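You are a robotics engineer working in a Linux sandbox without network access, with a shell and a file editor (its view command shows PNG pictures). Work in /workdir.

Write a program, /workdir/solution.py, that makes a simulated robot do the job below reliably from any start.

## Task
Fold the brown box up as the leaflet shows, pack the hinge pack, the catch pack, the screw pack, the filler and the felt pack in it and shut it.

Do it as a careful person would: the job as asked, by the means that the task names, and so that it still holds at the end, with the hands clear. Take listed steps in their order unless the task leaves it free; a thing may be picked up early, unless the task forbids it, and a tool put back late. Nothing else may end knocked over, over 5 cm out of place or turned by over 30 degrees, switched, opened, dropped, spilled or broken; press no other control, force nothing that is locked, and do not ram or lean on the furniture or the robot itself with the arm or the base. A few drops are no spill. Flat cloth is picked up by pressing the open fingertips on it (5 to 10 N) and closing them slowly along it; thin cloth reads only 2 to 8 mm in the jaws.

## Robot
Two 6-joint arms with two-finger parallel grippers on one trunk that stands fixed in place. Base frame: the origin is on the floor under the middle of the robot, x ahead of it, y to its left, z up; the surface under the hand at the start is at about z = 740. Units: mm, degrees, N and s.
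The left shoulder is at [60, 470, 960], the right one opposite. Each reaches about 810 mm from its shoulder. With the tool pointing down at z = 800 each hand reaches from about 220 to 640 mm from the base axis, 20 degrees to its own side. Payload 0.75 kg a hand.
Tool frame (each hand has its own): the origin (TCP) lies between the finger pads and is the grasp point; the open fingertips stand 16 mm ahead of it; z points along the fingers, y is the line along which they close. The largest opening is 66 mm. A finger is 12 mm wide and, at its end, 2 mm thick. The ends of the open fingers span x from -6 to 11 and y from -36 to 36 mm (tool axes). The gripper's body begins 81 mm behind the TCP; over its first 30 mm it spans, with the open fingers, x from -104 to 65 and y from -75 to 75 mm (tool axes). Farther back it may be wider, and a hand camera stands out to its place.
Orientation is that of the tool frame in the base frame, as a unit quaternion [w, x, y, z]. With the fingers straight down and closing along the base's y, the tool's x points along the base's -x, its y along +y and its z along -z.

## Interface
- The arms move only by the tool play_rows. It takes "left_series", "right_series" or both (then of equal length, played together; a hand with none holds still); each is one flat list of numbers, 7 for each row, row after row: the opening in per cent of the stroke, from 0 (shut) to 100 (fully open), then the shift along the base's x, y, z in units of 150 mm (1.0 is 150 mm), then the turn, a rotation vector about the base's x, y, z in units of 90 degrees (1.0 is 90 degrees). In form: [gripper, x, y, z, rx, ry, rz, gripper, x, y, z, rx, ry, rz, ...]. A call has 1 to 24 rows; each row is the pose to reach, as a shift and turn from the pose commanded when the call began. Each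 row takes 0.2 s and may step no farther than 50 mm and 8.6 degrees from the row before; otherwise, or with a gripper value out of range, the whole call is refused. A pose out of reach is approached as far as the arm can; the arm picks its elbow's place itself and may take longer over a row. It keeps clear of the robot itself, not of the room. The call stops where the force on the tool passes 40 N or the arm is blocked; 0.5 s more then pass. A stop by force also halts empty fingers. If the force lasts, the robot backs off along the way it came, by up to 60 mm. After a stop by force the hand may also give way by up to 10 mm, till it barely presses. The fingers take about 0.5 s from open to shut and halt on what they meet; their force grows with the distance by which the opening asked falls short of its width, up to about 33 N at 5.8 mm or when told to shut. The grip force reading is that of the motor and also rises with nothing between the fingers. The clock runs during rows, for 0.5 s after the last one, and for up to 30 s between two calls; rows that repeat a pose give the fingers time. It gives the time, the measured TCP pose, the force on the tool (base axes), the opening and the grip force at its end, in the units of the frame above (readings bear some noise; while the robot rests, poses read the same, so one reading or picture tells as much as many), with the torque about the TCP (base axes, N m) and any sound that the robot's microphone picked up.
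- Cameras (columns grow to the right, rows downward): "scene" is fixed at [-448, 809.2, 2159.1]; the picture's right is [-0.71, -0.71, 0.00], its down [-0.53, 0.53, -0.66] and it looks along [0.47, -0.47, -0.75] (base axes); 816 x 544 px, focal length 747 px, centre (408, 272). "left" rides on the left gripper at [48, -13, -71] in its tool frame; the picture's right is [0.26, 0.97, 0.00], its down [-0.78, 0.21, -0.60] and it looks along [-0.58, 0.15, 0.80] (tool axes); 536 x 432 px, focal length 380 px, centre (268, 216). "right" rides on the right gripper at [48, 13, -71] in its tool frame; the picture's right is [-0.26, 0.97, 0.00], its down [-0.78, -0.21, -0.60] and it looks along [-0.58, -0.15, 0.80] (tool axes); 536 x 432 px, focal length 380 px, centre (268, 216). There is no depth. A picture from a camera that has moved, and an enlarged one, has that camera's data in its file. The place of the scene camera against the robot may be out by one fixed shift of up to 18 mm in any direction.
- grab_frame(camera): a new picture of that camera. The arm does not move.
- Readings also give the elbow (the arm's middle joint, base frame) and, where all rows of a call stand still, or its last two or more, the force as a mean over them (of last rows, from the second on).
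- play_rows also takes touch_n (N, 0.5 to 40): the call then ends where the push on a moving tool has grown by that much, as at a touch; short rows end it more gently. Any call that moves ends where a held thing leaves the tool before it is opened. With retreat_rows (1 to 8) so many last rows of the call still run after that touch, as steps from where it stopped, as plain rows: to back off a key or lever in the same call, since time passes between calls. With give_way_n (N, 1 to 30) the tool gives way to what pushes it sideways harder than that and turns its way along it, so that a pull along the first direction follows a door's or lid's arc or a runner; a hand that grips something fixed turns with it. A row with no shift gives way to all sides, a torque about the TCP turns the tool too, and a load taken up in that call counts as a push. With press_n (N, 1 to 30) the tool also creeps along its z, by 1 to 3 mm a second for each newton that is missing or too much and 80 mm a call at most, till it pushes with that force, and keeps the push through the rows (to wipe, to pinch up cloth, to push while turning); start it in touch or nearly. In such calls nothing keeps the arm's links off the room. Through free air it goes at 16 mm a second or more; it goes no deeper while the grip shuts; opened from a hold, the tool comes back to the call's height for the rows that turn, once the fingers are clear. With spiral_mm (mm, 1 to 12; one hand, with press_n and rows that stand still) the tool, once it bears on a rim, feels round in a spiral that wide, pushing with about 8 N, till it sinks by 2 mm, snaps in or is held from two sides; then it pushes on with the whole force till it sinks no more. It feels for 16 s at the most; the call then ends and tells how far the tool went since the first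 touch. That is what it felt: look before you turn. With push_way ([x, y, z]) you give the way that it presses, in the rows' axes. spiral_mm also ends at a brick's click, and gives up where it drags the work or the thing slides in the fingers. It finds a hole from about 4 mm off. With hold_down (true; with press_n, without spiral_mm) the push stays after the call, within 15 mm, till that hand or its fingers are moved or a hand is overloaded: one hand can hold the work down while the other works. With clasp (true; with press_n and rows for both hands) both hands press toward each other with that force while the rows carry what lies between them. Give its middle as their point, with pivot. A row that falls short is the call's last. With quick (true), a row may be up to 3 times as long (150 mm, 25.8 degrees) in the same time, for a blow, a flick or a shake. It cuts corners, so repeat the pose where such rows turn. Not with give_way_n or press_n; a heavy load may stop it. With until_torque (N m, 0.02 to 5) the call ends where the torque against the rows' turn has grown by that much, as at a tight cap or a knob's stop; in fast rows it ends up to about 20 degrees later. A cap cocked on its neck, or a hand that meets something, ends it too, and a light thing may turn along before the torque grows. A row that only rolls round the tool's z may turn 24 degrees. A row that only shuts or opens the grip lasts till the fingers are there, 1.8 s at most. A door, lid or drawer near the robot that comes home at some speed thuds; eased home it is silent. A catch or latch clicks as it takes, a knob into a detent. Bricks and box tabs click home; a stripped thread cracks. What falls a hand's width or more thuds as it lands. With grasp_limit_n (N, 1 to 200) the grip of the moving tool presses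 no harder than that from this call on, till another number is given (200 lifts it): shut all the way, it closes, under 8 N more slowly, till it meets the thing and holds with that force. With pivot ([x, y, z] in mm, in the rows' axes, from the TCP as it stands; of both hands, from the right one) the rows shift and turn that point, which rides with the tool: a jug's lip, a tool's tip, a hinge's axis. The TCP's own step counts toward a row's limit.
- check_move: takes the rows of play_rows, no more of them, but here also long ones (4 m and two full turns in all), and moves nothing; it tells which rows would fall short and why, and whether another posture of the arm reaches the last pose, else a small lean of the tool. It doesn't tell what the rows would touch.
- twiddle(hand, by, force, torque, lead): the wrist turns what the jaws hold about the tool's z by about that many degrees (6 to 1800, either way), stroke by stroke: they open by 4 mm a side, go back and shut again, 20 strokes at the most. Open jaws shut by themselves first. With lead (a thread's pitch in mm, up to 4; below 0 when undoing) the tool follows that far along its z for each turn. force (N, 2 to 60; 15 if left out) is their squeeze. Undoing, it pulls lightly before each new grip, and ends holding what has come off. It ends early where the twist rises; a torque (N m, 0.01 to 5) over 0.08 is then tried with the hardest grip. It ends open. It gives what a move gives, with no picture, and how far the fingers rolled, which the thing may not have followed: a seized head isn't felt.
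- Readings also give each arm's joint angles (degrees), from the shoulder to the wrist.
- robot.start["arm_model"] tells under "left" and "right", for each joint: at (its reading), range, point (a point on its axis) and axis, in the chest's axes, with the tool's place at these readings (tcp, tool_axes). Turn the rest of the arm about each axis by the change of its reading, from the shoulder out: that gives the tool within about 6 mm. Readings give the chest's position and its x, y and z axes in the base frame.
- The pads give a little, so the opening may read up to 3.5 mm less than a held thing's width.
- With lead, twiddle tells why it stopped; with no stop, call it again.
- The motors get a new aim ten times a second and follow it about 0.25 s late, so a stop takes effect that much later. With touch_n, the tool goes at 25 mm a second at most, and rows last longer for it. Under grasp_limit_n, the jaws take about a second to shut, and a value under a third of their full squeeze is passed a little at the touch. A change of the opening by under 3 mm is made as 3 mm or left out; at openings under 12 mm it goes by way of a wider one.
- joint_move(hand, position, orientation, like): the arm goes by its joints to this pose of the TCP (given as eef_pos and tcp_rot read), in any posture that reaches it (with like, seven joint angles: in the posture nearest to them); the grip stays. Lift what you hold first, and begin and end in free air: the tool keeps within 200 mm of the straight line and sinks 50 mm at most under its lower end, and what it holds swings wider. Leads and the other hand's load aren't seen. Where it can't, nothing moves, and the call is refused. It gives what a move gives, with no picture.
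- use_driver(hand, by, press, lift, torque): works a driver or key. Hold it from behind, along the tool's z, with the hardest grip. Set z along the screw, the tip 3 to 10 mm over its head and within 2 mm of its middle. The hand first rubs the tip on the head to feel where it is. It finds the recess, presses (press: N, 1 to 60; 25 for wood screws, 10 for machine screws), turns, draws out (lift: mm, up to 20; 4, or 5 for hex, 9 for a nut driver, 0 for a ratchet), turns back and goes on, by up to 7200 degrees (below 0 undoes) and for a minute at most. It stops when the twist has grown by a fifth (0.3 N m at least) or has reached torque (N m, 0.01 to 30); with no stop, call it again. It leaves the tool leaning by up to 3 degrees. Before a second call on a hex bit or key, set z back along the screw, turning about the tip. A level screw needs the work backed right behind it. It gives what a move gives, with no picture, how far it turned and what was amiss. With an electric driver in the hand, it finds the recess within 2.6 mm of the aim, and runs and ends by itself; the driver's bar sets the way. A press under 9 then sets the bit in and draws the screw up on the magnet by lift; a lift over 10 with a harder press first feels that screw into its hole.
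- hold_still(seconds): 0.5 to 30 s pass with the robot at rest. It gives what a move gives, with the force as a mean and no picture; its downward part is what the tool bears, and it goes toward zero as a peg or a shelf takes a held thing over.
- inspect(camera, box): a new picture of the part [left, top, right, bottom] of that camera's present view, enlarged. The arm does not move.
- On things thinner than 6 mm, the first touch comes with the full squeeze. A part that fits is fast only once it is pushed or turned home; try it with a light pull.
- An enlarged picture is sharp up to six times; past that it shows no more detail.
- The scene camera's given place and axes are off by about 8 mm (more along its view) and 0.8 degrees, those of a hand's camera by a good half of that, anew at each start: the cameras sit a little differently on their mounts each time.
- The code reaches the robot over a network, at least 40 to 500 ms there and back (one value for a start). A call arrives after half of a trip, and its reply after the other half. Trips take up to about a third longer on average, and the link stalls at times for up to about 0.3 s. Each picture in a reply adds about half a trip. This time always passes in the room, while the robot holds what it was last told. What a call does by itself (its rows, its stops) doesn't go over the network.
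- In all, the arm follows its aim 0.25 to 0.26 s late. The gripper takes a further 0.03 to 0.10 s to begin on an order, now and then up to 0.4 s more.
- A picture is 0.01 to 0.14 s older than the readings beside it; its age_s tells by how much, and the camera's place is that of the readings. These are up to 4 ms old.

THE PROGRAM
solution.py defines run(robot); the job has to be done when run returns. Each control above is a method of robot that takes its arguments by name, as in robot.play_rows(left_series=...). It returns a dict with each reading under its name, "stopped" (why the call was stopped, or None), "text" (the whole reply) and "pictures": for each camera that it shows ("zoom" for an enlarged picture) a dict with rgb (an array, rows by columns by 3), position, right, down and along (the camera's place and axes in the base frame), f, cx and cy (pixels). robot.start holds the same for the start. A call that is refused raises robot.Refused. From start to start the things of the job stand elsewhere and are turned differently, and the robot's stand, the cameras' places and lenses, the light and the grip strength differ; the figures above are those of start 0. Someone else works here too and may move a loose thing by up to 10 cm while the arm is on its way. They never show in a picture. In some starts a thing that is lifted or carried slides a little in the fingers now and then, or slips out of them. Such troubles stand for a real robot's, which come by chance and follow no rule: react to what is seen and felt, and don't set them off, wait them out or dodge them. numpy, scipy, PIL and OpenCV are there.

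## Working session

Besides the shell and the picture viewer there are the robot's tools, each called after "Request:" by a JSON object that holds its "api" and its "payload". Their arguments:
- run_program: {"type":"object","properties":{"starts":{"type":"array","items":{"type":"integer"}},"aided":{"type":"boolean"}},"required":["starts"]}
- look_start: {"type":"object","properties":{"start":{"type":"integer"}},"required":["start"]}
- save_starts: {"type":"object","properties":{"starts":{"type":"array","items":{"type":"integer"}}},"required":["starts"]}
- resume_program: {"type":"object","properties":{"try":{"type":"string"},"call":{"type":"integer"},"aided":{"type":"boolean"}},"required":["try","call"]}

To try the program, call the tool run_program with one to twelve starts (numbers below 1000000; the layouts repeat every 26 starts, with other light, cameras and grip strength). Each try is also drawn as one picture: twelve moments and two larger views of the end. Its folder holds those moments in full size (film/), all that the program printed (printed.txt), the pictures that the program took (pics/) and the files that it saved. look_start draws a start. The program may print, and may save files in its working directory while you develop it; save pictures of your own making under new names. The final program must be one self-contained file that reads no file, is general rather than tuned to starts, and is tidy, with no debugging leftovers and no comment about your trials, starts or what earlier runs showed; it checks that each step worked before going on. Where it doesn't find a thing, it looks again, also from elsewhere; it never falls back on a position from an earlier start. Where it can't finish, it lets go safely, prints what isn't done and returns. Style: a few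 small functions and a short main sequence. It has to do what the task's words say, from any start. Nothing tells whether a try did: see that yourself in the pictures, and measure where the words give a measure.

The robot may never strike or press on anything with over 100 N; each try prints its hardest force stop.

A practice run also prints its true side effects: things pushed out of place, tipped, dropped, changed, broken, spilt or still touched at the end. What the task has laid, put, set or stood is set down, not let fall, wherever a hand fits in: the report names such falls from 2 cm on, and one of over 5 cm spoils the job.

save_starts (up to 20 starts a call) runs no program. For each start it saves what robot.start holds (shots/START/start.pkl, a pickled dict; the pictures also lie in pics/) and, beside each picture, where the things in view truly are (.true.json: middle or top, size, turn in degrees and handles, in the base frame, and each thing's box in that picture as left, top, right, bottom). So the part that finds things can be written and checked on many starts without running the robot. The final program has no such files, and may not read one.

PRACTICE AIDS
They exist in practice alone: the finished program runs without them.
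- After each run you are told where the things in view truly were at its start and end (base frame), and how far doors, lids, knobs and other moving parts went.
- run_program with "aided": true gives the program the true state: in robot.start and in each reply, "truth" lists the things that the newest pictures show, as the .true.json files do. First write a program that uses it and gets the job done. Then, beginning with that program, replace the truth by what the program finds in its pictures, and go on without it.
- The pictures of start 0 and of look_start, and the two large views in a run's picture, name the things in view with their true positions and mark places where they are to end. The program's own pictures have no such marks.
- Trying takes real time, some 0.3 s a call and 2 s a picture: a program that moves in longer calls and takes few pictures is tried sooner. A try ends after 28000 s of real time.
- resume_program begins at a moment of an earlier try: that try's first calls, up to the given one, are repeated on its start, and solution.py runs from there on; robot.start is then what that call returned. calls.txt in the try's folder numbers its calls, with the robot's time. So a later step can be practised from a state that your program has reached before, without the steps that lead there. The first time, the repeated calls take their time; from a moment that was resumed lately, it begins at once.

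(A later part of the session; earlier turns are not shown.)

Request:
{"api": "run_program", "payload": {"starts": [1], "aided": true}}

```text
start 1: the program ran to its end; ended at 104 s after 60 calls; force stops 0; side effects: none; picture: runs/010_start1/film.png
truly, at the start (base frame, mm): brown box middle [407.0, 13.0, 741.0], turned 170.0 degrees; hinge pack middle [354.0, 287.0, 750.0], turned 129.0 degrees; brown box inside top [407.0, 12.0, 743.0], turned 170.0 degrees; catch pack middle [364.0, -473.0, 750.0], turned -135.0 degrees; screw pack middle [477.0, 304.0, 750.0], turned -156.0 degrees; filler middle [455.0, -459.0, 750.0], turned 169.0 degrees; felt pack middle [325.0, -393.0, 749.0], turned 177.0 degrees; brown box lid middle [361.0, -234.0, 741.0], turned to 0.0 degrees (shut 90.0, open 0.0); brown box right side middle [281.0, 37.0, 741.0], turned to 0.0 degrees (shut 90.0, open 0.0); brown box right lid wing middle [245.0, -216.0, 741.0], turned to 0.0 degrees (shut 90.0, open 0.0); brown box right front ear middle [304.0, 162.0, 741.0], turned to -0.0 degrees (shut 90.0, open 0.0); brown box back wall middle [384.0, -113.0, 741.0], turned to -0.0 degrees (shut 90.0, open 0.0); brown box lid flap middle [340.0, -350.0, 741.0], turned to 0.0 degrees (shut 90.0, open 0.0); brown box left lid wing middle [477.0, -259.0, 741.0], turned to 0.0 degrees (shut 90.0, open 0.0); brown box right back ear middle [258.0, -89.0, 741.0], turned to 0.0 degrees (shut 90.0, open 0.0); brown box front wall middle [430.0, 139.0, 741.0], turned to -0.0 degrees (shut 90.0, open 0.0)
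truly, at the end (base frame, mm): brown box middle [407.0, 13.0, 741.0], turned 170.0 degrees; hinge pack middle [354.0, 287.0, 750.0], turned 129.0 degrees; brown box inside top [407.0, 12.0, 743.0], turned 170.0 degrees; catch pack middle [364.0, -473.0, 750.0], turned -135.0 degrees; screw pack middle [477.0, 304.0, 750.0], turned -156.0 degrees; filler middle [455.0, -459.0, 750.0], turned 169.0 degrees; felt pack middle [325.0, -393.0, 749.0], turned 177.0 degrees; brown box front wall middle [430.0, 139.0, 741.0], turned to -0.0 degrees (shut 90.0, open 0.0); brown box wall top middle [436.0, 169.0, 741.0], turned to -0.0 degrees (shut 90.0, open 0.0); brown box inner wall middle [441.0, 198.0, 741.0], turned to -0.0 degrees (shut 90.0, open 0.0); brown box back wall middle [384.0, -113.0, 741.0], turned to -0.0 degrees (shut 90.0, open 0.0); brown box left back ear middle [510.0, -135.0, 741.0], turned to 0.0 degrees (shut 90.0, open 0.0); brown box left front ear middle [556.0, 115.0, 741.0], turned to -0.0 degrees (shut 90.0, open 0.0); brown box right front ear middle [304.0, 162.0, 741.0], turned to -0.0 degrees (shut 90.0, open 0.0); brown box left side middle [533.0, -10.0, 741.0], turned to 0.0 degrees (shut 90.0, open 0.0); brown box lid middle [361.0, -234.0, 741.0], turned to 0.0 degrees (shut 90.0, open 0.0)
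truly, parts that move: brown box lid turns from 90 (shut) to 0 (open) degrees: 0 at the start, 0 to 0 on the way, 0 at the end; brown box right side turns from 90 (shut) to 0 (open) degrees: 0 at the start, 0 to 0 on the way, 0 at the end; brown box right lid wing turns from 90 (shut) to 0 (open) degrees: 0 at the start, 0 to 0 on the way, 0 at the end; brown box right front ear turns from 90 (shut) to 0 (open) degrees: -0 at the start, -0 to -0 on the way, -0 at the end; brown box back wall turns from 90 (shut) to 0 (open) degrees: -0 at the start, -0 to -0 on the way, -0 at the end; brown box lid flap turns from 90 (shut) to 0 (open) degrees: 0 at the start, 0 to 0 on the way, 0 at the end; brown box left lid wing turns from 90 (shut) to 0 (open) degrees: 0 at the start, 0 to 0 on the way, 0 at the end; brown box right back ear turns from 90 (shut) to 0 (open) degrees: 0 at the start, 0 to 0 on the way, 0 at the end
ODD 97.2 None ["left hand out of reach, approached as far as the arm can: row 3 (row 3: the arm can't take that pose from this posture; short by 6.0 mm and 1.0 degrees)"]
```

```bash
cd /workdir; python3 -c "
import pickle,numpy as np
np.set_printoptions(suppress=True,precision=1,linewidth=200,formatter={'float':lambda x:'%4.1f'%x})
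A=pickle.load(open('runs/010_start1/log.pkl','rb'))
for i,(t,x) in enumerate(A):
    if t!='rnd': print('%8s'%t,*[f\"{x[h][1]-x[h][0]} z {x[h][2][2]:.1f}\" for h in x])
for h in('left','right'):
  for j in range(6):
    e=np.array([(x[h][0][j]-A[i-1][1][h][0][j],x[h][1][j]-x[h][0][j]) for i,(t,x) in enumerate(A) if t=='rnd'])
    print(h,j,'+: %.2f sd %.2f  -: %.2f sd %.2f'%(e[e[:,0]>2.5,1].mean(),e[e[:,0]>2.5,1].std(),e[e[:,0]<-2.5,1].mean(),e[e[:,0]<-2.5,1].std()))
"
```

```text
    jump [ 0.1  2.3 -0.1 -0.0  0.1  0.4] z -14.5 [-0.1  0.2 -0.2 -0.2  0.3  0.6] z 0.2
  z60/30 [ 0.1  2.2  0.8 -0.0 -0.6  0.2] z -18.1 [-0.1  2.2  0.6  0.1 -0.4 -0.2] z -17.8
   z10/3 [ 0.0  2.1  0.8 -0.0 -0.4  0.2] z -17.8 [-0.1  2.2  0.6  0.2 -0.3 -0.2] z -17.6
 z-70/30 [ 0.1  0.2 -0.2 -0.0  0.3  0.3] z 0.3 [-0.1  0.2 -0.3 -0.0  0.4 -0.0] z 0.5
  z-10/3 [ 0.1  0.1 -0.1 -0.1  0.3  0.3] z -0.1 [-0.1  0.2 -0.2  0.0  0.3 -0.1] z -0.1
   z40/8 [ 0.1  2.3  0.7 -0.1 -0.3  0.3] z -18.1 [-0.1  2.1  0.7  0.1 -0.2 -0.2] z -17.1
  z-40/8 [ 0.1  0.0 -0.0 -0.1  0.2  0.3] z 0.1 [-0.1  0.1 -0.1  0.0  0.3 -0.1] z 0.1
  z10/10 [ 0.1  1.3  0.6 -0.0 -0.4  0.3] z -10.7 [-0.1  1.4  0.5  0.1 -0.2 -0.1] z -10.8
  z10/10 [ 0.1  2.2  0.9 -0.1 -0.5  0.3] z -17.9 [-0.1  2.1  0.8  0.1 -0.3 -0.1] z -16.9
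  z10/10 [ 0.0  2.2  0.8 -0.1 -0.6  0.2] z -18.5 [-0.1  2.2  0.7  0.1 -0.3 -0.2] z -17.6
 z-10/10 [ 0.0  1.2  0.1 -0.1  0.1  0.3] z -7.9 [-0.1  1.1 -0.0  0.1  0.3 -0.1] z -6.9
 z-10/10 [ 0.1  0.1  0.1 -0.0  0.1  0.3] z -0.2 [-0.1  0.3 -0.3  0.1  0.3 -0.1] z -0.2
 z-10/10 [ 0.1  0.1 -0.0 -0.1  0.2  0.3] z 0.0 [-0.1  0.1 -0.1  0.0  0.3 -0.1] z -0.3
    z0/1 [ 0.1  0.1 -0.0 -0.1  0.1  0.3] z -0.5 [-0.1  0.2 -0.1  0.0  0.2 -0.1] z -0.7
    wait [ 0.0  0.3  0.2 -0.1 -0.0  0.3] z -2.4 [-0.1  0.3  0.1  0.0  0.1  0.0] z -2.5
    jump [ 0.1  0.3 -0.2 -1.0  0.3  0.7] z -2.5 [ 0.1  0.3 -0.4 -2.5  0.7  2.3] z -1.9
  z60/30 [ 0.1  2.4  0.8 -0.3 -0.3  0.2] z -26.1 [ 0.1  2.3  0.6 -0.1  0.0  0.1] z -25.2
   z10/3 [ 0.1  2.6  0.6 -0.3 -0.1  0.1] z -27.1 [ 0.1  2.6  0.5 -0.4  0.2  0.2] z -26.1
 z-70/30 [ 0.1  0.0 -0.1 -1.6  0.4  1.1] z -0.5 [ 0.0  0.3 -0.5 -2.5  0.7  2.1] z -1.3
  z-10/3 [ 0.1  0.2 -0.2 -1.7  0.3  1.5] z -1.2 [ 0.0  0.4 -0.5 -2.2  0.5  2.1] z -1.7
   z40/8 [ 0.1  2.6  0.7 -0.2 -0.2  0.1] z -26.7 [ 0.1  2.5  0.6 -0.4  0.1  0.4] z -26.0
  z-40/8 [ 0.1  0.2 -0.1 -1.1  0.3  0.7] z -1.5 [ 0.0  0.4 -0.5 -2.0  0.5  1.8] z -1.9
  z10/10 [ 0.1  1.5  0.2 -0.3 -0.3  0.3] z -14.6 [ 0.0  1.7 -0.2 -1.0  0.1  1.0] z -14.8
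  z10/10 [ 0.1  2.6  0.5 -0.5 -0.2  0.4] z -26.1 [ 0.0  2.5  0.1 -0.9  0.1  0.9] z -23.1
  z10/10 [ 0.1  2.6  0.6 -0.3 -0.3  0.2] z -26.9 [ 0.0  2.5  0.4 -0.3  0.1  0.3] z -25.7
 z-10/10 [ 0.1  1.4  0.3 -1.0  0.4  0.6] z -14.4 [ 0.0  1.2  0.1 -1.1  0.5  0.9] z -12.4
 z-10/10 [ 0.1  0.2 -0.0 -1.0  0.2  0.8] z -2.0 [ 0.0  0.4 -0.2 -1.0  0.5  0.7] z -2.9
 z-10/10 [ 0.1  0.2 -0.3 -1.8  0.4  1.5] z -1.4 [ 0.0  0.4 -0.4 -2.1  0.5  2.0] z -2.1
    z0/1 [ 0.1  0.3 -0.2 -1.4  0.3  1.3] z -1.8 [ 0.0  0.5 -0.4 -1.8  0.5  1.7] z -2.9
    wait [ 0.1  0.4  0.0 -1.4  0.2  1.3] z -4.5 [ 0.0  0.6 -0.2 -1.8  0.4  1.7] z -5.3
left 0 +: -0.33 sd 0.18  -: 0.17 sd 0.19
left 1 +: 0.15 sd 0.09  -: 2.51 sd 0.22
left 2 +: -0.55 sd 0.58  -: 0.63 sd 0.52
left 3 +: -29.98 sd 68.97  -: 4.63 sd 10.20
left 4 +: -2.95 sd 8.34  -: -0.43 sd 3.05
left 5 +: -5.11 sd 10.69  -: 29.76 sd 68.80
right 0 +: -0.20 sd 0.09  -: 0.22 sd 0.11
right 1 +: 0.28 sd 0.12  -: 2.34 sd 0.21
right 2 +: -0.48 sd 0.16  -: 0.80 sd 0.17
right 3 +: -0.71 sd 0.72  -: 0.25 sd 0.73
right 4 +: -0.30 sd 0.23  -: 0.42 sd 0.46
right 5 +: -0.34 sd 0.64  -: 0.45 sd 0.72
```

```bash
cd /workdir; ls; ls dev runs; cat dev/kin.py; cat dev/base2.py
```

```text
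dev
pics
runs
shots
solution.py
start0
dev:
an1.py
an2.py
an3.py
an4.py
an5.py
an6.py
an7.py
an8.py
base.py
base2.py
e1.py
e2.py
e3.py
fake.py
geo.py
kin.py
mk.sh
mont.py
rect.py

runs:
002_start3
003_start4
004_start1
004_start4
005_start1
006_start1
007_start1
007_start4
008_start1
009_start1
010_start1
import numpy as np
from scipy.spatial.transform import Rotation as Rot

SIDE = {"left": -1.0, "right": 1.0}
LIMITS = np.array([[-175, 175], [-104, 70], [2, 178], [-175, 175], [-105, 126], [-175, 175]], float)


def unit(v):
    v = np.asarray(v, float)
    return v / np.linalg.norm(v)


def turn(axis, degrees):
    return Rot.from_rotvec(unit(axis) * np.radians(degrees)).as_matrix()


def ry(a):
    c, s = np.cos(np.radians(a)), np.sin(np.radians(a))
    return np.array([[c, 0, s], [0, 1, 0], [-s, 0, c]])


def rz(a):
    c, s = np.cos(np.radians(a)), np.sin(np.radians(a))
    return np.array([[c, -s, 0], [s, c, 0], [0, 0, 1]])


def forward(hand, q):
    s = SIDE[hand]
    upper = rz(s * q[0]) @ ry(q[1])
    fore = upper @ ry(q[2])
    R = fore @ rz(s * q[3]) @ ry(q[4]) @ rz(s * q[5])
    p = np.array([60, -s * 470, 960]) + upper @ [60, 0, 300] + 300 * fore[:, 2] + 200 * R[:, 2]
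    return p, R


def inverse(hand, p, R, flip=False):
    s = SIDE[hand]
    w = p - 200 * R[:, 2] - [60, -s * 470, 960]
    d, a = np.linalg.norm(w), np.hypot(60, 300)
    if d > a + 299.5:
        return None
    q0 = np.degrees(np.arctan2(w[1], w[0]))
    lean = np.degrees(np.arctan2(np.hypot(w[0], w[1]), w[2]) - np.arccos((a * a + d * d - 9e4) / (2 * a * d)))
    bend = 180 - np.degrees(np.arccos((a * a + 9e4 - d * d) / (600 * a)))
    M = (rz(q0) @ ry(lean + bend)).T @ R
    k = -1 if flip else 1
    q3 = np.degrees(np.arctan2(k * M[1, 2], k * M[0, 2]))
    q4 = k * np.degrees(np.arccos(np.clip(M[2, 2], -1, 1)))
    q5 = np.degrees(np.arctan2(k * M[2, 1], -k * M[2, 0]))
    return np.array([s * q0, lean - 11.31, bend + 11.31, s * q3, q4, s * q5])


def margin(q):
    return -99 if q is None else min((q - LIMITS[:, 0]).min(), (LIMITS[:, 1] - q).min(), q[2] - 25)


def tool(az, tilt, roll=0):
    """Fingers lean by tilt from straight down toward the azimuth az; roll 0 has the camera underneath."""
    return rz(az) @ ry(180 - tilt) @ rz(roll)


def jacobian(hand, q):
    """Shift (mm) and turn (rad) of the tool for a radian of each joint."""
    p, R = forward(hand, q)
    columns = []
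    for step in np.eye(6) * 1e-3:
        p1, R1 = forward(hand, q + step)
        columns.append(np.r_[p1 - p, Rot.from_matrix(R1 @ R.T).as_rotvec()] / np.radians(1e-3))
    return np.array(columns).T
import pickle, time
np.set_printoptions(suppress=True,precision=1,linewidth=200)
HANDS=('left','right');DRAG=np.array([.2,1.05,.35,.2,.3,.2]);STIFF=np.array([300,320,420,120,120,40.])
CAL={4:{'left':([0.67,0.32,-0.62,-2.6,-0.63,-1.0],[-5.62,-1.41,-0.7]),'right':([0.65,0.17,-0.13,-2.02,-0.55,-2.5],[-2.14,3.02,0.19])},
     1:{'left':([1.42,0.63,-0.25,-4.96,-1.33,1.0],[-4.5,-3.51,3.39]),'right':([-0.64,-0.15,-0.3,1.85,-2.01,-3.5],[-9.63,0.45,-0.9])}}
def quat(q): return Rot.from_quat([q[1],q[2],q[3],q[0]]).as_matrix()
def ang(R): return np.degrees(Rot.from_matrix(R).as_rotvec())
class Bot:
    def __init__(s,robot,start):
        s.r=robot;s.last=robot.start;s.log=[];s.cal=CAL[start]
        s.sent={h:(np.array(robot.start[h+'_eef_pos']),quat(robot.start[h+'_tcp_rot'])) for h in HANDS}
        s.cmd={h:s.pose(h) for h in HANDS};s.bias={h:np.zeros(3) for h in HANDS}
        s.qs={};s.qn={h:None for h in HANDS};s.dir={h:np.zeros(6) for h in HANDS};s.qb={h:np.zeros(6) for h in HANDS};s.g={h:100. for h in HANDS};s.f={h:np.zeros(3) for h in HANDS}
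    def q(s,h): return np.array(s.last[h+'_joint angles'])[[0,1,3,4,5,6]]
    def pose(s,h):
        j,t=s.cal[h];q=s.q(h);pa,Ra=forward(h,q);pb,Rb=forward(h,q+j)
        return s.last[h+'_eef_pos']+pb-pa+t,Rb@Ra.T@quat(s.last[h+'_tcp_rot'])
    def asread(s,h,p,R,f):
        j,t=s.cal[h];q=inverse(h,p-t,R)
        if margin(q)<0: raise RuntimeError(f'reach {h} {p} {q}')
        q0=q;q=q+np.degrees(jacobian(h,q).T@np.r_[f,np.cross(16*R[:,2],f)]/1000/STIFF)
        if s.qn[h] is not None: s.dir[h]=np.clip(s.dir[h]+(q0-s.qn[h])/.15,-1,1)
        s.qn[h]=q0;q=q+DRAG*s.dir[h]+s.qb[h];s.qs[h]=q-j
        a,B=forward(h,q-j);return a+[-.3,-.3*SIDE[h],.5],B
    def path(s,h,ways,step,ang):
        p,R=s.cmd[h];g=s.g[h];f=s.f[h];out=[]
        for w in ways:
            p1=p if w[0] is None else np.array(w[0],float);R1=R if len(w)<2 or w[1] is None else w[1];g=w[2] if len(w)>2 and w[2] is not None else g;f1=np.array(w[3],float) if len(w)>3 and w[3] is not None else f
            rv=Rot.from_matrix(R1@R.T).as_rotvec()
            n=max(1,int(np.ceil(max(np.linalg.norm(p1-p)/step,np.linalg.norm(f1-f)/4,np.degrees(np.linalg.norm(rv))/ang))))
            for i in range(1,n+1): out.append((p+(p1-p)*i/n,Rot.from_rotvec(rv*i/n).as_matrix()@R,g,f+(f1-f)*i/n))
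            p,R,f=p1,R1,f1
        return out
    def go(s,left=None,right=None,step=30,ang=7,**kw):
        P={h:s.path(h,w,step,ang) for h,w in(('left',left),('right',right)) if w}
        n=max(len(v) for v in P.values())
        for h in P: P[h]+= [P[h][-1]]*(n-len(P[h]))
        k=int(np.ceil(n/np.ceil(n/24)))
        for i in range(0,n,k):
            a={};new={}
            for h in P:
                p0,R0=s.sent[h];rows=[]
                for p,R,g,f in P[h][i:i+k]:
                    p,R=new[h]=s.asread(h,p+s.bias[h],R,f)
                    rows+=[g,*((p-p0)/150),*(Rot.from_matrix(R@R0.T).as_rotvec()/(np.pi/2))]
                a[h+'_series']=[float(x) for x in rows]
            r=s.r.play_rows(**a,**kw);s.last=r;s.sent.update(new)
            for h in P:
                p,R,g,f=P[h][i:i+k][-1];s.cmd[h]=(p,R);s.g[h]=g;s.f[h]=f
            odd=[l for l in r['text'].split('\n') if not l.startswith(('clock','left_','right_','chest','left joints','right joints'))]
            if odd or r['stopped']: print('ODD',r['clock'],r['stopped'],odd)
            if r['stopped'] or any('out of reach' in l for l in odd): raise RuntimeError('stopped')
    def jump(s,h,p,R):
        a,B=s.asread(h,p,R,np.zeros(3));s.last=s.r.joint_move(hand=h,position=[float(x) for x in a],orientation=[float(x) for x in np.roll(Rot.from_matrix(B).as_quat(),1)],like=[float(x) for x in np.insert(s.qs[h],2,0)])
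        s.sent[h]=(a,B);s.cmd[h]=(p,R)
    def settle(s,h,n=3,tol=1.,gain=1.):
        for i in range(n):
            e=s.cmd[h][0]-s.pose(h)[0]
            if np.linalg.norm(e)<tol: break
            s.bias[h]+=e*gain;s.go(**{h:[(None,)]})
    def pic(s,cam,box=None):
        r=s.r.inspect(camera=cam,box=[int(x) for x in box]) if box is not None else s.r.grab_frame(camera=cam)
        s.last=dict(s.last,truth=r.get('truth'));return list(r['pictures'].values())[0]
    def zoom(s,p,size=150):
        c=s.r.start['pictures']['scene'];d=np.array(p)-c['position'];z=d@c['along'];x=c['cx']+c['f']*(d@c['right'])/z;y=c['cy']+c['f']*(d@c['down'])/z;w=size*c['f']/z
        return s.pic('scene',[max(0,x-1.5*w),max(0,y-w),min(816,x+1.5*w),min(544,y+w)])
    def state(s):
        T={t['name']:t for t in s.last['truth']};b=T.get('brown box',{})
        return f"{b.get('centre')} {b.get('yaw')} t{b.get('tilt')} "+' '.join(f"{''.join(w[0] for w in n[10:].split())}={t['now']:.0f}" for n,t in T.items() if abs(t.get('now',0))>0)
    def say(s,h,tag='',tip=(3.5,0,16)):
        p,R=s.pose(h);c,C=s.cmd[h]
        print(tag,h[0],'tip',s.B.T@(p+R@tip-s.c),'err',s.B.T@(p+R@tip-c-C@tip),'dq',s.q(h)+s.cal[h][0]-s.qn[h],'F',s.B.T@s.last[h+'_ft_force'],s.state())
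    def frame(s,c,yaw): s.c=np.array([*c,740.]);s.B=rz(yaw)
    def W(s,u,v,z): return s.c+s.B@[u,v,z]
def at(p,R,tip=(3.5,0,16),g=None,f=None):
    return (np.array(p)-R@tip,R,g,f)
def axes(z,y):
    z=unit(z);y=unit(y-z*np.dot(y,z));return np.array([np.cross(y,z),y,z]).T
```

View /workdir/start0/pics/000_scene.png

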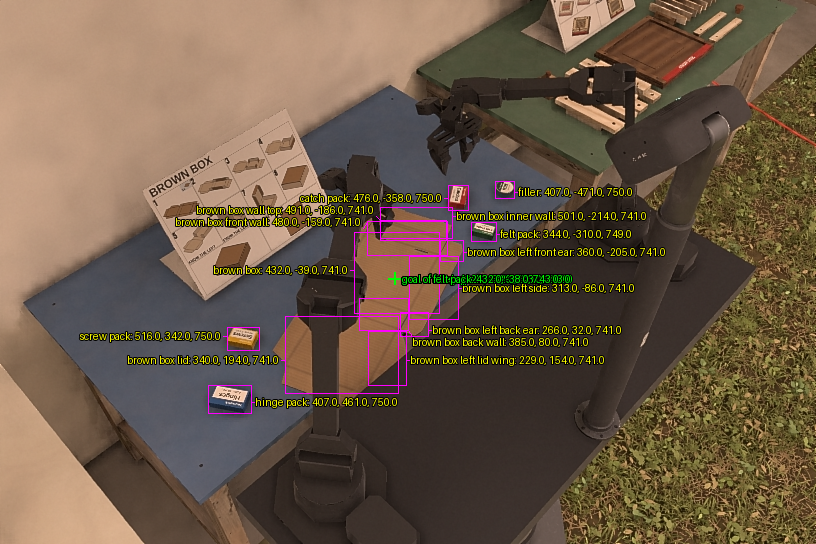

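```bash
cd /workdir; cat dev/e2.py; echo ------; cat dev/an2.py; echo -----; cat dev/an3.py; echo ----; cat dev/fake.py; cat dev/mk.sh; cat dev/mont.py; ls runs/002_start3 runs/002_start3/pics runs/003_start4/pics | head -80
```

```text
def run(robot):
    b=Bot(robot,1);b.frame((407,13),169.56);W=b.W;B=b.B
    Rh=tool(60,35)
    Rl=B@turn([0,1,0],8)@axes([0,np.sin(.1),-np.cos(.1)],np.array([-1.,0,0]))
    tip=(9.5,-33,16);ht=(10,0,16);V=-45
    b.jump('right',*at(W(40,85,120),Rh,ht)[:2]);b.say('right','jump',ht)
    b.jump('left',*at(W(168,V,120),Rl,tip)[:2]);b.say('left','jump',tip)
    b.go(right=[at(W(40,85,20),Rh,ht,g=0)],left=[at(W(168,V,12),Rl,tip)]);b.say('right','',ht);b.say('left','',tip)
    b.go(right=[at(W(40,85,3),Rh,ht,f=[0,0,-14])],step=15);b.say('right','',ht)
    b.go(left=[at(W(168,V,-14),Rl,tip),at(W(148,V,-14),Rl,tip)],step=15);b.say('left','under',tip)
    b.pic('left');b.pic('scene')
    arc=lambda a,r: at(W(101.5+r*np.cos(np.radians(a)),V,r*np.sin(np.radians(a))),Rl,tip,f=[0,0,0])
    for a in (-10,0,10,20,30,45,60,75,90):
        b.go(left=[arc(a,44)],step=8);b.say('left',a,tip)
        if a in(20,60,90): b.pic('left')
    for a in (100,115,130,145,160):
        r=42;b.go(left=[arc(a,r)],step=8);b.say('left',a,tip)
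        if a in (100,130,160):
            b.zoom(W(0,0,0),200)
            b.go(left=[arc(x,r) for x in range(a,5,-15)],step=12);b.say('left','back',tip)
            b.last=robot.hold_still(seconds=3);b.say('left','wait',tip)
            b.go(left=[arc(x,r) for x in range(25,a+1,15)],step=12) if a<160 else 0
    b.zoom(W(0,0,0),200)
    b.last=robot.hold_still(seconds=20);b.say('left','wait',tip)
------
from kin import *
exec(open('base.py').read())
import cv2
from scipy.optimize import least_squares
from scipy.ndimage import map_coordinates
np.set_printoptions(suppress=True,precision=1,linewidth=200)
# half outline, counter-clockwise (card on the left of travel)
def segs_from(V):
    S=[]
    for poly in V:
        for a,b in zip(poly[:-1],poly[1:]):
            S.append((a,b));S.append(((-b[0],b[1]),(-a[0],a[1])))
    return np.array(S,float)
V=[[(0,-213.5),(40,-213.5)],[(42,-216.5),(72,-216.5)],[(74,-213.5),(96.5,-213.5),(99.5,-156)],
   [(105,-159),(143.5,-159),(153.3,-140),(153.3,-101)],[(155,-100),(155,100)],[(153.3,101),(153.3,139),(143.5,158),(105,158)],
   [(142,211),(142,322),(98,339.5)],[(92,349),(80,392),(0,392)],
   [(38,-94.5),(74,-94.5)][::-1],[(74,-98.5),(38,-98.5)][::-1]]
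V[-2]=[(38,-94.5),(74,-94.5)];V[-1]=[(74,-98.5),(38,-98.5)]
S=segs_from(V)
def samples(S,step=4):
    P=[];N=[];I=[]
    for i,(a,b) in enumerate(S):
        L=np.linalg.norm(b-a);t=(b-a)/L;n=max(2,int(L/step))
        for f in np.linspace(2,L-2,n): P.append(a+t*f);N.append([t[1],-t[0]]);I.append((i,f/L))
    return np.array(P),np.array(N),np.array(I)
def proj(P,pos,Rc,cam):
    d=(P-pos)@Rc
    return np.stack([cam['cx']+cam['f']*d[:,0]/d[:,2]-.5,cam['cy']+cam['f']*d[:,1]/d[:,2]-.5],1),d[:,2]
def camR(cam):
    u,s,vt=np.linalg.svd(np.array([cam['right'],cam['down'],cam['along']]).T);return u@vt
def edges(F,ok,x,n,rad):
    t=np.arange(-rad-3,rad+3.01,.5)
    X=x[:,None]+n[:,None]*t[None,:,None]
    f=map_coordinates(F,[X[...,1],X[...,0]],order=1,mode='nearest');o=map_coordinates(ok,[X[...,1],X[...,0]],order=0,cval=0)
    cr=(f[:,:-1]>.5)&(f[:,1:]<=.5)&(o[:,1:]>0)&(o[:,:-1]>0)
    cost=np.where(cr,np.abs(t[:-1]),1e3);k=cost.argmin(1);i=np.arange(len(x))
    good=cost[i,k]<=rad
    off=t[k]+.5*(f[i,k]-.5)/np.maximum(f[i,k]-f[i,k+1],1e-6)
    return off,good
def feat(rgb):
    a=rgb.astype('f4');F=a[...,0]-.58*a[...,2]
    card=(a[...,0]>1.35*a[...,2])&(a[...,0]>90)&(a[...,0]>1.08*a[...,1])
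    c=cv2.erode(card.astype('u1'),np.ones((5,5))).astype('f4')
    lev=cv2.GaussianBlur(F*c,(0,0),6)/np.maximum(cv2.GaussianBlur(c,(0,0),6),1e-4)
    lev=np.where(lev>30,lev,100)
    return F/lev
if __name__=='__main__':
    out=[]
    for run in ['004_start4','004_start1']:
        L=pickle.load(open(f'../runs/{run}/log.pkl','rb'))
        pics=[(i,e) for i,e in enumerate(L) if e['kind']=='pic']
        T={t['name']:t for i,e in pics for t in e['truth']}
        c=np.array(T['brown box']['centre'][:2]);v=np.array(T['brown box lid flap']['centre'][:2])-T['brown box inner wall']['centre'][:2];yaw=np.degrees(np.arctan2(-v[0],v[1]))
        B=rz(yaw);print(c,yaw)
        mask={h:cv2.erode((np.max([e['pic']['rgb'].max(2) for i,e in pics if e['cam']==h],0)>115).astype('u1'),np.ones((9,9))) for h in HANDS}
        P2,N2,I=samples(S)
        P=np.c_[P2,np.zeros(len(P2))]@B.T+[*c,742.8];N=np.c_[N2,np.zeros(len(P2))]@B.T
        for i,e in pics:
            cam=e['pic'];h=e['cam'];F=feat(cam['rgb']);R0=camR(cam);p0=np.array(cam['position']);w=np.zeros(6)
            tcp=np.array(e['read'][h+'_eef_pos'])
            def pose(w):
                D=Rot.from_rotvec(np.radians(w[3:])).as_matrix();return tcp+w[:3]+D@(p0-tcp),D@R0
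            for rad in [45,35,25,15,10,6,4,3,2]:
                x,d=proj(P,*pose(w),cam);n=proj(P+N,*pose(w),cam)[0]-x;n/=np.linalg.norm(n,axis=1)[:,None]
                tg=proj(P+np.cross([0,0,1],N),*pose(w),cam)[0]-x;tg/=np.linalg.norm(tg,axis=1)[:,None];n2=np.c_[tg[:,1],-tg[:,0]];n=n2*np.sign((n2*n).sum(1))[:,None]
                off,g=edges(F,mask[h],x,n,rad);g&=d>20
                y=(x+n*off[:,None])[g]
                r=least_squares(lambda w:np.r_[((proj(P[g],*pose(w),cam)[0]-y)*n[g]).sum(1),w[:3]/15,w[3:]/5],w,loss='cauchy',f_scale=max(rad/5,.5));w=r.x
            res=r.fun[:-6];sd=np.sqrt(np.diag(np.linalg.inv(r.jac.T@r.jac)))*.5
            Rt=quat(e['read'][h+'_tcp_rot'])
            q=np.array(e['read'][h+'_joint angles'])[[0,1,3,4,5,6]]
            A=rz(SIDE[h]*q[0])
            print(run[-1],h[0],g.sum(),'%.2f'%np.median(abs(res)),'arm frame',A.T@w[:3],A.T@w[3:],'sd',sd[:3].max().round(1),q.round())
            out.append(dict(run=run,h=h,q=q,w=w,B=B,c=c,I=I[g],y=y,n=n[g],cam={k:v for k,v in cam.items() if k!='rgb'},read=e['read'],cmd=e['cmd'][h],pose=pose(w),res=res,qprev=np.array(L[i-3]['read'][h+'_joint angles'])[[0,1,3,4,5,6]]))
    pickle.dump(out,open('/tmp/fits.pkl','wb'))
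-----
from an2 import *
np.set_printoptions(suppress=True,precision=2,linewidth=200)
F=pickle.load(open('/tmp/fits.pkl','rb'))
F=[f for f in F if np.abs(f['w'][:3]).max()<13 and len(f['y'])>80]
def rv(x): return Rot.from_rotvec(np.radians(x)).as_matrix()
# outline residuals per segment (mm, outward)
import collections
acc=collections.defaultdict(list)
for f in F:
    i=f['I'][:,0].astype(int);P2=S[i,0]+(S[i,1]-S[i,0])*f['I'][:,1:];f['P']=np.c_[P2,np.zeros(len(P2))]@f['B'].T+[*f['c'],742.8]
    x,d=proj(f['P'],*f['pose'],f['cam'])
    for a,r,dd in zip(i,f['res'],d): acc[a].append(-r*dd/380)
for a in sorted(acc): print(S[a].ravel(),len(acc[a]),np.median(acc[a]).round(2),end=' | ' if a%2==0 else '\n')
def grav(h,q):
    s=SIDE[h];up=rz(s*q[0])@ry(q[1]);fo=up@ry(q[2]);R=fo@rz(s*q[3])@ry(q[4])
    e=up@[60,0,300];w=e+300*fo[:,2];ms=[(e/2,.8),((e+w)/2,.8),(w+100*R[:,2],1.0)]
    ax=[None,up[:,1],up[:,1],s*fo[:,2],R[:,1],None];org=[None,0*e,e,w,w,None];t=np.zeros(6)
    for j in (1,2,3,4):
        for p,m in ms[min(j-1,2):]: t[j]+=np.cross(p-org[j],[0,0,-9.81*m])@ax[j]/1000
    return t
def model(f,x,use):
    h=f['h'];q=f['q'];p0=np.array(f['read'][h+'_eef_pos']);R0=quat(f['read'][h+'_tcp_rot'])
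    cp=R0.T@(f['cam']['position']-p0);cR=R0.T@camR(f['cam'])
    dq=x[:6]*('j' in use)+x[21:27]*grav(h,q)*('g' in use)+x[27:33]*np.sign(q-f['qprev'])*('k' in use)
    pa,Ra=forward(h,q);pb,Rb=forward(h,q+dq)
    p=p0+pb-pa+x[6:9]*('t' in use);R=Rb@Ra.T@R0
    if 'b' in use: R=rv(x[9:12])@R
    if 'a' in use: A=rz(SIDE[h]*q[0]);R=A@rv(x[18:21])@A.T@R
    return p+R@(cp+x[12:15]),R@rv(x[15:18])@cR
for run in ['004_start4','004_start1']:
  for h in HANDS:
    G=[f for f in F if f['run']==run and f['h']==h]
    for use in ['tb','ta','jt','jtb','jtbg','jtbgk']:
        def res(x): 
            return np.concatenate([((proj(f['P'][::4],*model(f,x,use),f['cam'])[0]-f['y'][::4])*f['n'][::4]).sum(1) for f in G]+[x*.3])
        r=least_squares(res,np.zeros(33),loss='soft_l1');x=r.x
        print(run[-1],h[0],len(G),use,'rms px %.2f'%np.sqrt(np.mean(r.fun[:-33]**2)),*[f'{n}{x[a:b]}' for n,a,b in [('j',0,6),('t',6,9),('b',9,12),('a',18,21),('c',12,18),('g',21,27),('k',27,33)] if n in use+'c'])
----
"""Kinematic stand-in for the robot: catches reach errors and typos before a real try."""
import sys,pickle,json,numpy as np
sys.path.insert(0,'/workdir/dev')
from kin import *
class Fake:
    class Refused(Exception): pass
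    def __init__(s,n):
        s.start=pickle.load(open(f'/workdir/shots/{n}/start.pkl','rb'));s.start['truth']=json.load(open(f'/workdir/shots/{n}/pics/000_scene.true.json'))['things']
        s.P={h:(np.array(s.start[h+'_eef_pos']),Rot.from_quat(np.roll(s.start[h+'_tcp_rot'],-1)).as_matrix()) for h in SIDE};s.t=0;s.g={h:100 for h in SIDE}
    def reply(s):
        r=dict(s.start,text='clock',clock=s.t,pictures={})
        for h,(p,R) in s.P.items():
            q=inverse(h,p,R);r[h+'_eef_pos']=list(p);r[h+'_tcp_rot']=list(np.roll(Rot.from_matrix(R).as_quat(),1));r[h+'_joint angles']=list(np.insert(q,2,0));r[h+'_opening']=s.g[h]*.66
        return r
    def play_rows(s,left_series=None,right_series=None,**k):
        for h,x in(('left',left_series),('right',right_series)):
            if not x: continue
            x=np.reshape(x,(-1,7));p0,R0=s.P[h];assert len(x)<=24
            for r in x:
                p,R=p0+150*r[1:4],Rot.from_rotvec(r[4:]*np.pi/2).as_matrix()@R0;pp,RR=s.P[h]
                assert np.linalg.norm(p-pp)<=50 and np.degrees(Rot.from_matrix(R@RR.T).magnitude())<=8.6,'row too long'
                q,qq=inverse(h,p,R),inverse(h,pp,RR)
                if margin(q)<0 or np.abs(q-qq).max()>40: print('JOINTS',h,qq,q)
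                s.P[h]=(p,R);s.g[h]=r[0]
        s.t+=.2*len(left_series or right_series)/7+.7;return s.reply()
    def joint_move(s,hand,position,orientation,like=None):
        s.P[hand]=(np.array(position),Rot.from_quat(np.roll(orientation,-1)).as_matrix());s.t+=3;return s.reply()
    def hold_still(s,seconds): s.t+=seconds;return s.reply()
    def grab_frame(s,camera): return dict(truth=s.start['truth'],pictures={camera:s.start['pictures'][camera]})
    def inspect(s,camera,box): return s.grab_frame(camera)
if __name__=='__main__':
    g={};exec(compile(open('/workdir/solution.py').read(),'solution.py','exec'),g);f=Fake(int(sys.argv[1]));g['run'](f);print('fake ok',f.t)
#!/bin/bash
cd /workdir/dev; for f in "$@"; do cat $f.py; echo; echo; done > ../solution.py
import sys
from PIL import Image, ImageDraw
def mont(files,out='/tmp/a.png',cols=2,scale=1.0,crop=None):
    ims=[Image.open(f).convert('RGB') for f in files]
    if crop: ims=[i.crop(crop) for i in ims]
    w=int(max(i.size[0] for i in ims)*scale);h=int(max(i.size[1] for i in ims)*scale)
    M=Image.new('RGB',(w*cols,h*((len(ims)+cols-1)//cols)))
    for k,i in enumerate(ims):
        i=i.resize((int(i.size[0]*scale),int(i.size[1]*scale)),Image.LANCZOS)
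        ImageDraw.Draw(i).text((3,3),files[k].split('/')[-1],fill=(255,255,0))
        M.paste(i,((k%cols)*w,(k//cols)*h))
    M.save(out)
if __name__=='__main__':
    a=sys.argv[1:]
    mont(a[2:],cols=int(a[0]),scale=float(a[1]))
runs/002_start3:
calls.txt
film
film.png
pics
printed.txt
solution.py

runs/002_start3/pics:
000_left.json
000_left.png
000_right.json
000_right.png
000_scene.json
000_scene.png
001_zoom.json
001_zoom.png
002_zoom.json
002_zoom.png
003_zoom.json
003_zoom.png
004_zoom.json
004_zoom.png
005_zoom.json
005_zoom.png
006_zoom.json
006_zoom.png

runs/003_start4/pics:
000_left.json
000_left.png
000_right.json
000_right.png
000_scene.json
000_scene.png
004_left.json
004_left.png
006_right.json
006_right.png
007_scene.json
007_scene.png
010_left.json
010_left.png
011_right.json
011_right.png
```

```bash
cd /workdir; python3 dev/mont.py 3 0.6 runs/002_start3/pics/00[1-6]_zoom.png; cat shots/1/pics/000_scene.true.json | head -c 5000
```

```text
{"time_s": 0.0, "things": [{"name": "brown box", "centre": [407.0, 13.0, 741.0], "size": [203.0, 203.0, 3.0], "yaw": 170.0, "tilt": 0, "foot_top_z": [740.0, 743.0], "box": [322, 281, 460, 394]}, {"name": "hinge pack", "centre": [354.0, 287.0, 750.0], "size": [78.0, 46.0, 20.0], "yaw": 129.0, "tilt": 0, "foot_top_z": [740.0, 760.0], "box": [229, 391, 279, 442]}, {"name": "brown box inside", "top": [407.0, 12.0, 743.0], "size": [176.0, 166.0], "yaw": 170.0}, {"name": "catch pack", "centre": [364.0, -473.0, 750.0], "size": [70.0, 44.0, 20.0], "yaw": -135.0, "tilt": 0, "foot_top_z": [740.0, 760.0], "box": [599, 241, 640, 271]}, {"name": "screw pack", "centre": [477.0, 304.0, 750.0], "size": [60.0, 40.0, 20.0], "yaw": -156.0, "tilt": 0, "foot_top_z": [740.0, 760.0]}, {"name": "filler", "centre": [455.0, -459.0, 750.0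], "size": [50.0, 50.0, 20.0], "yaw": 169.0, "tilt": 0, "foot_top_z": [740.0, 760.0], "box": [573, 217, 599, 241]}, {"name": "felt pack", "centre": [325.0, -393.0, 749.0], "size": [56.0, 36.0, 18.0], "yaw": 177.0, "tilt": 0, "foot_top_z": [740.0, 758.0], "box": [582, 268, 615, 300]}, {"name": "brown box lid", "centre": [361.0, -234.0, 741.0], "moves": "turns", "axis": [-0.98, 0.18, 0.0], "pivot": [379.0, -139.0, 741.0], "now": 0.0, "shut_open": [90.0, 0.0], "box": [452, 255, 587, 356]}, {"name": "brown box right side", "centre": [281.0, 37.0, 741.0], "moves": "turns", "axis": [0.18, 0.98, 0.0], "pivot": [307.0, 32.0, 741.0], "now": 0.0, "shut_open": [90.0, 0.0], "box": [349, 365, 468, 420]}, {"name": "brown box right lid wing", "centre": [245.0, -216.0, 741.0], "handles": [[227.0, -225.0, 741.0]], "moves": "turns", "axis": [0.18, 0.98, 0.0], "pivot": [266.0, -216.0, 741.0], "now": 0.0, "shut_open": [90.0, 0.0], "box": [491, 332, 584, 369]}, {"name": "brown box right front ear", "centre": [304.0, 162.0, 741.0], "handles": [[313.0, 183.0, 741.0]], "moves": "turns", "axis": [0.98, -0.18, 0.0], "pivot": [298.0, 133.0, 741.0], "now": -0.0, "shut_open": [90.0, 0.0], "box": [315, 395, 356, 425]}, {"name": "brown box back wall", "centre": [384.0, -113.0, 741.0], "moves": "turns", "axis": [-0.98, 0.18, 0.0], "pivot": [389.0, -87.0, 741.0], "now": -0.0, "shut_open": [90.0, 0.0], "box": [425, 275, 489, 365]}, {"name": "brown box lid flap", "centre": [340.0, -350.0, 741.0], "handles": [[337.0, -365.0, 741.0]], "moves": "turns", "axis": [-0.98, 0.18, 0.0], "pivot": [344.0, -329.0, 741.0], "now": 0.0, "shut_open": [90.0, 0.0], "box": [545, 256, 604, 328]}, {"name": "brown box left lid wing", "centre": [477.0, -259.0, 741.0], "handles": [[490.0, -274.0, 741.0]], "moves": "turns", "axis":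 [-0.18, -0.98, 0.0], "pivot": [457.0, -252.0, 741.0], "now": 0.0, "shut_open": [90.0, 0.0], "box": [454, 242, 540, 276]}, {"name": "brown box right back ear", "centre": [258.0, -89.0, 741.0], "handles": [[258.0, -112.0, 741.0]], "moves": "turns", "axis": [-0.98, 0.18, 0.0], "pivot": [263.0, -60.0, 741.0], "now": 0.0, "shut_open": [90.0, 0.0], "box": [459, 358, 498, 389]}, {"name": "brown box front wall", "centre": [430.0, 139.0, 741.0], "moves": "turns", "axis": [0.98, -0.18, 0.0], "pivot": [426.0, 113.0, 741.0], "now": -0.0, "shut_open": [90.0, 0.0], "box": [294, 305, 347, 403]}]}
```

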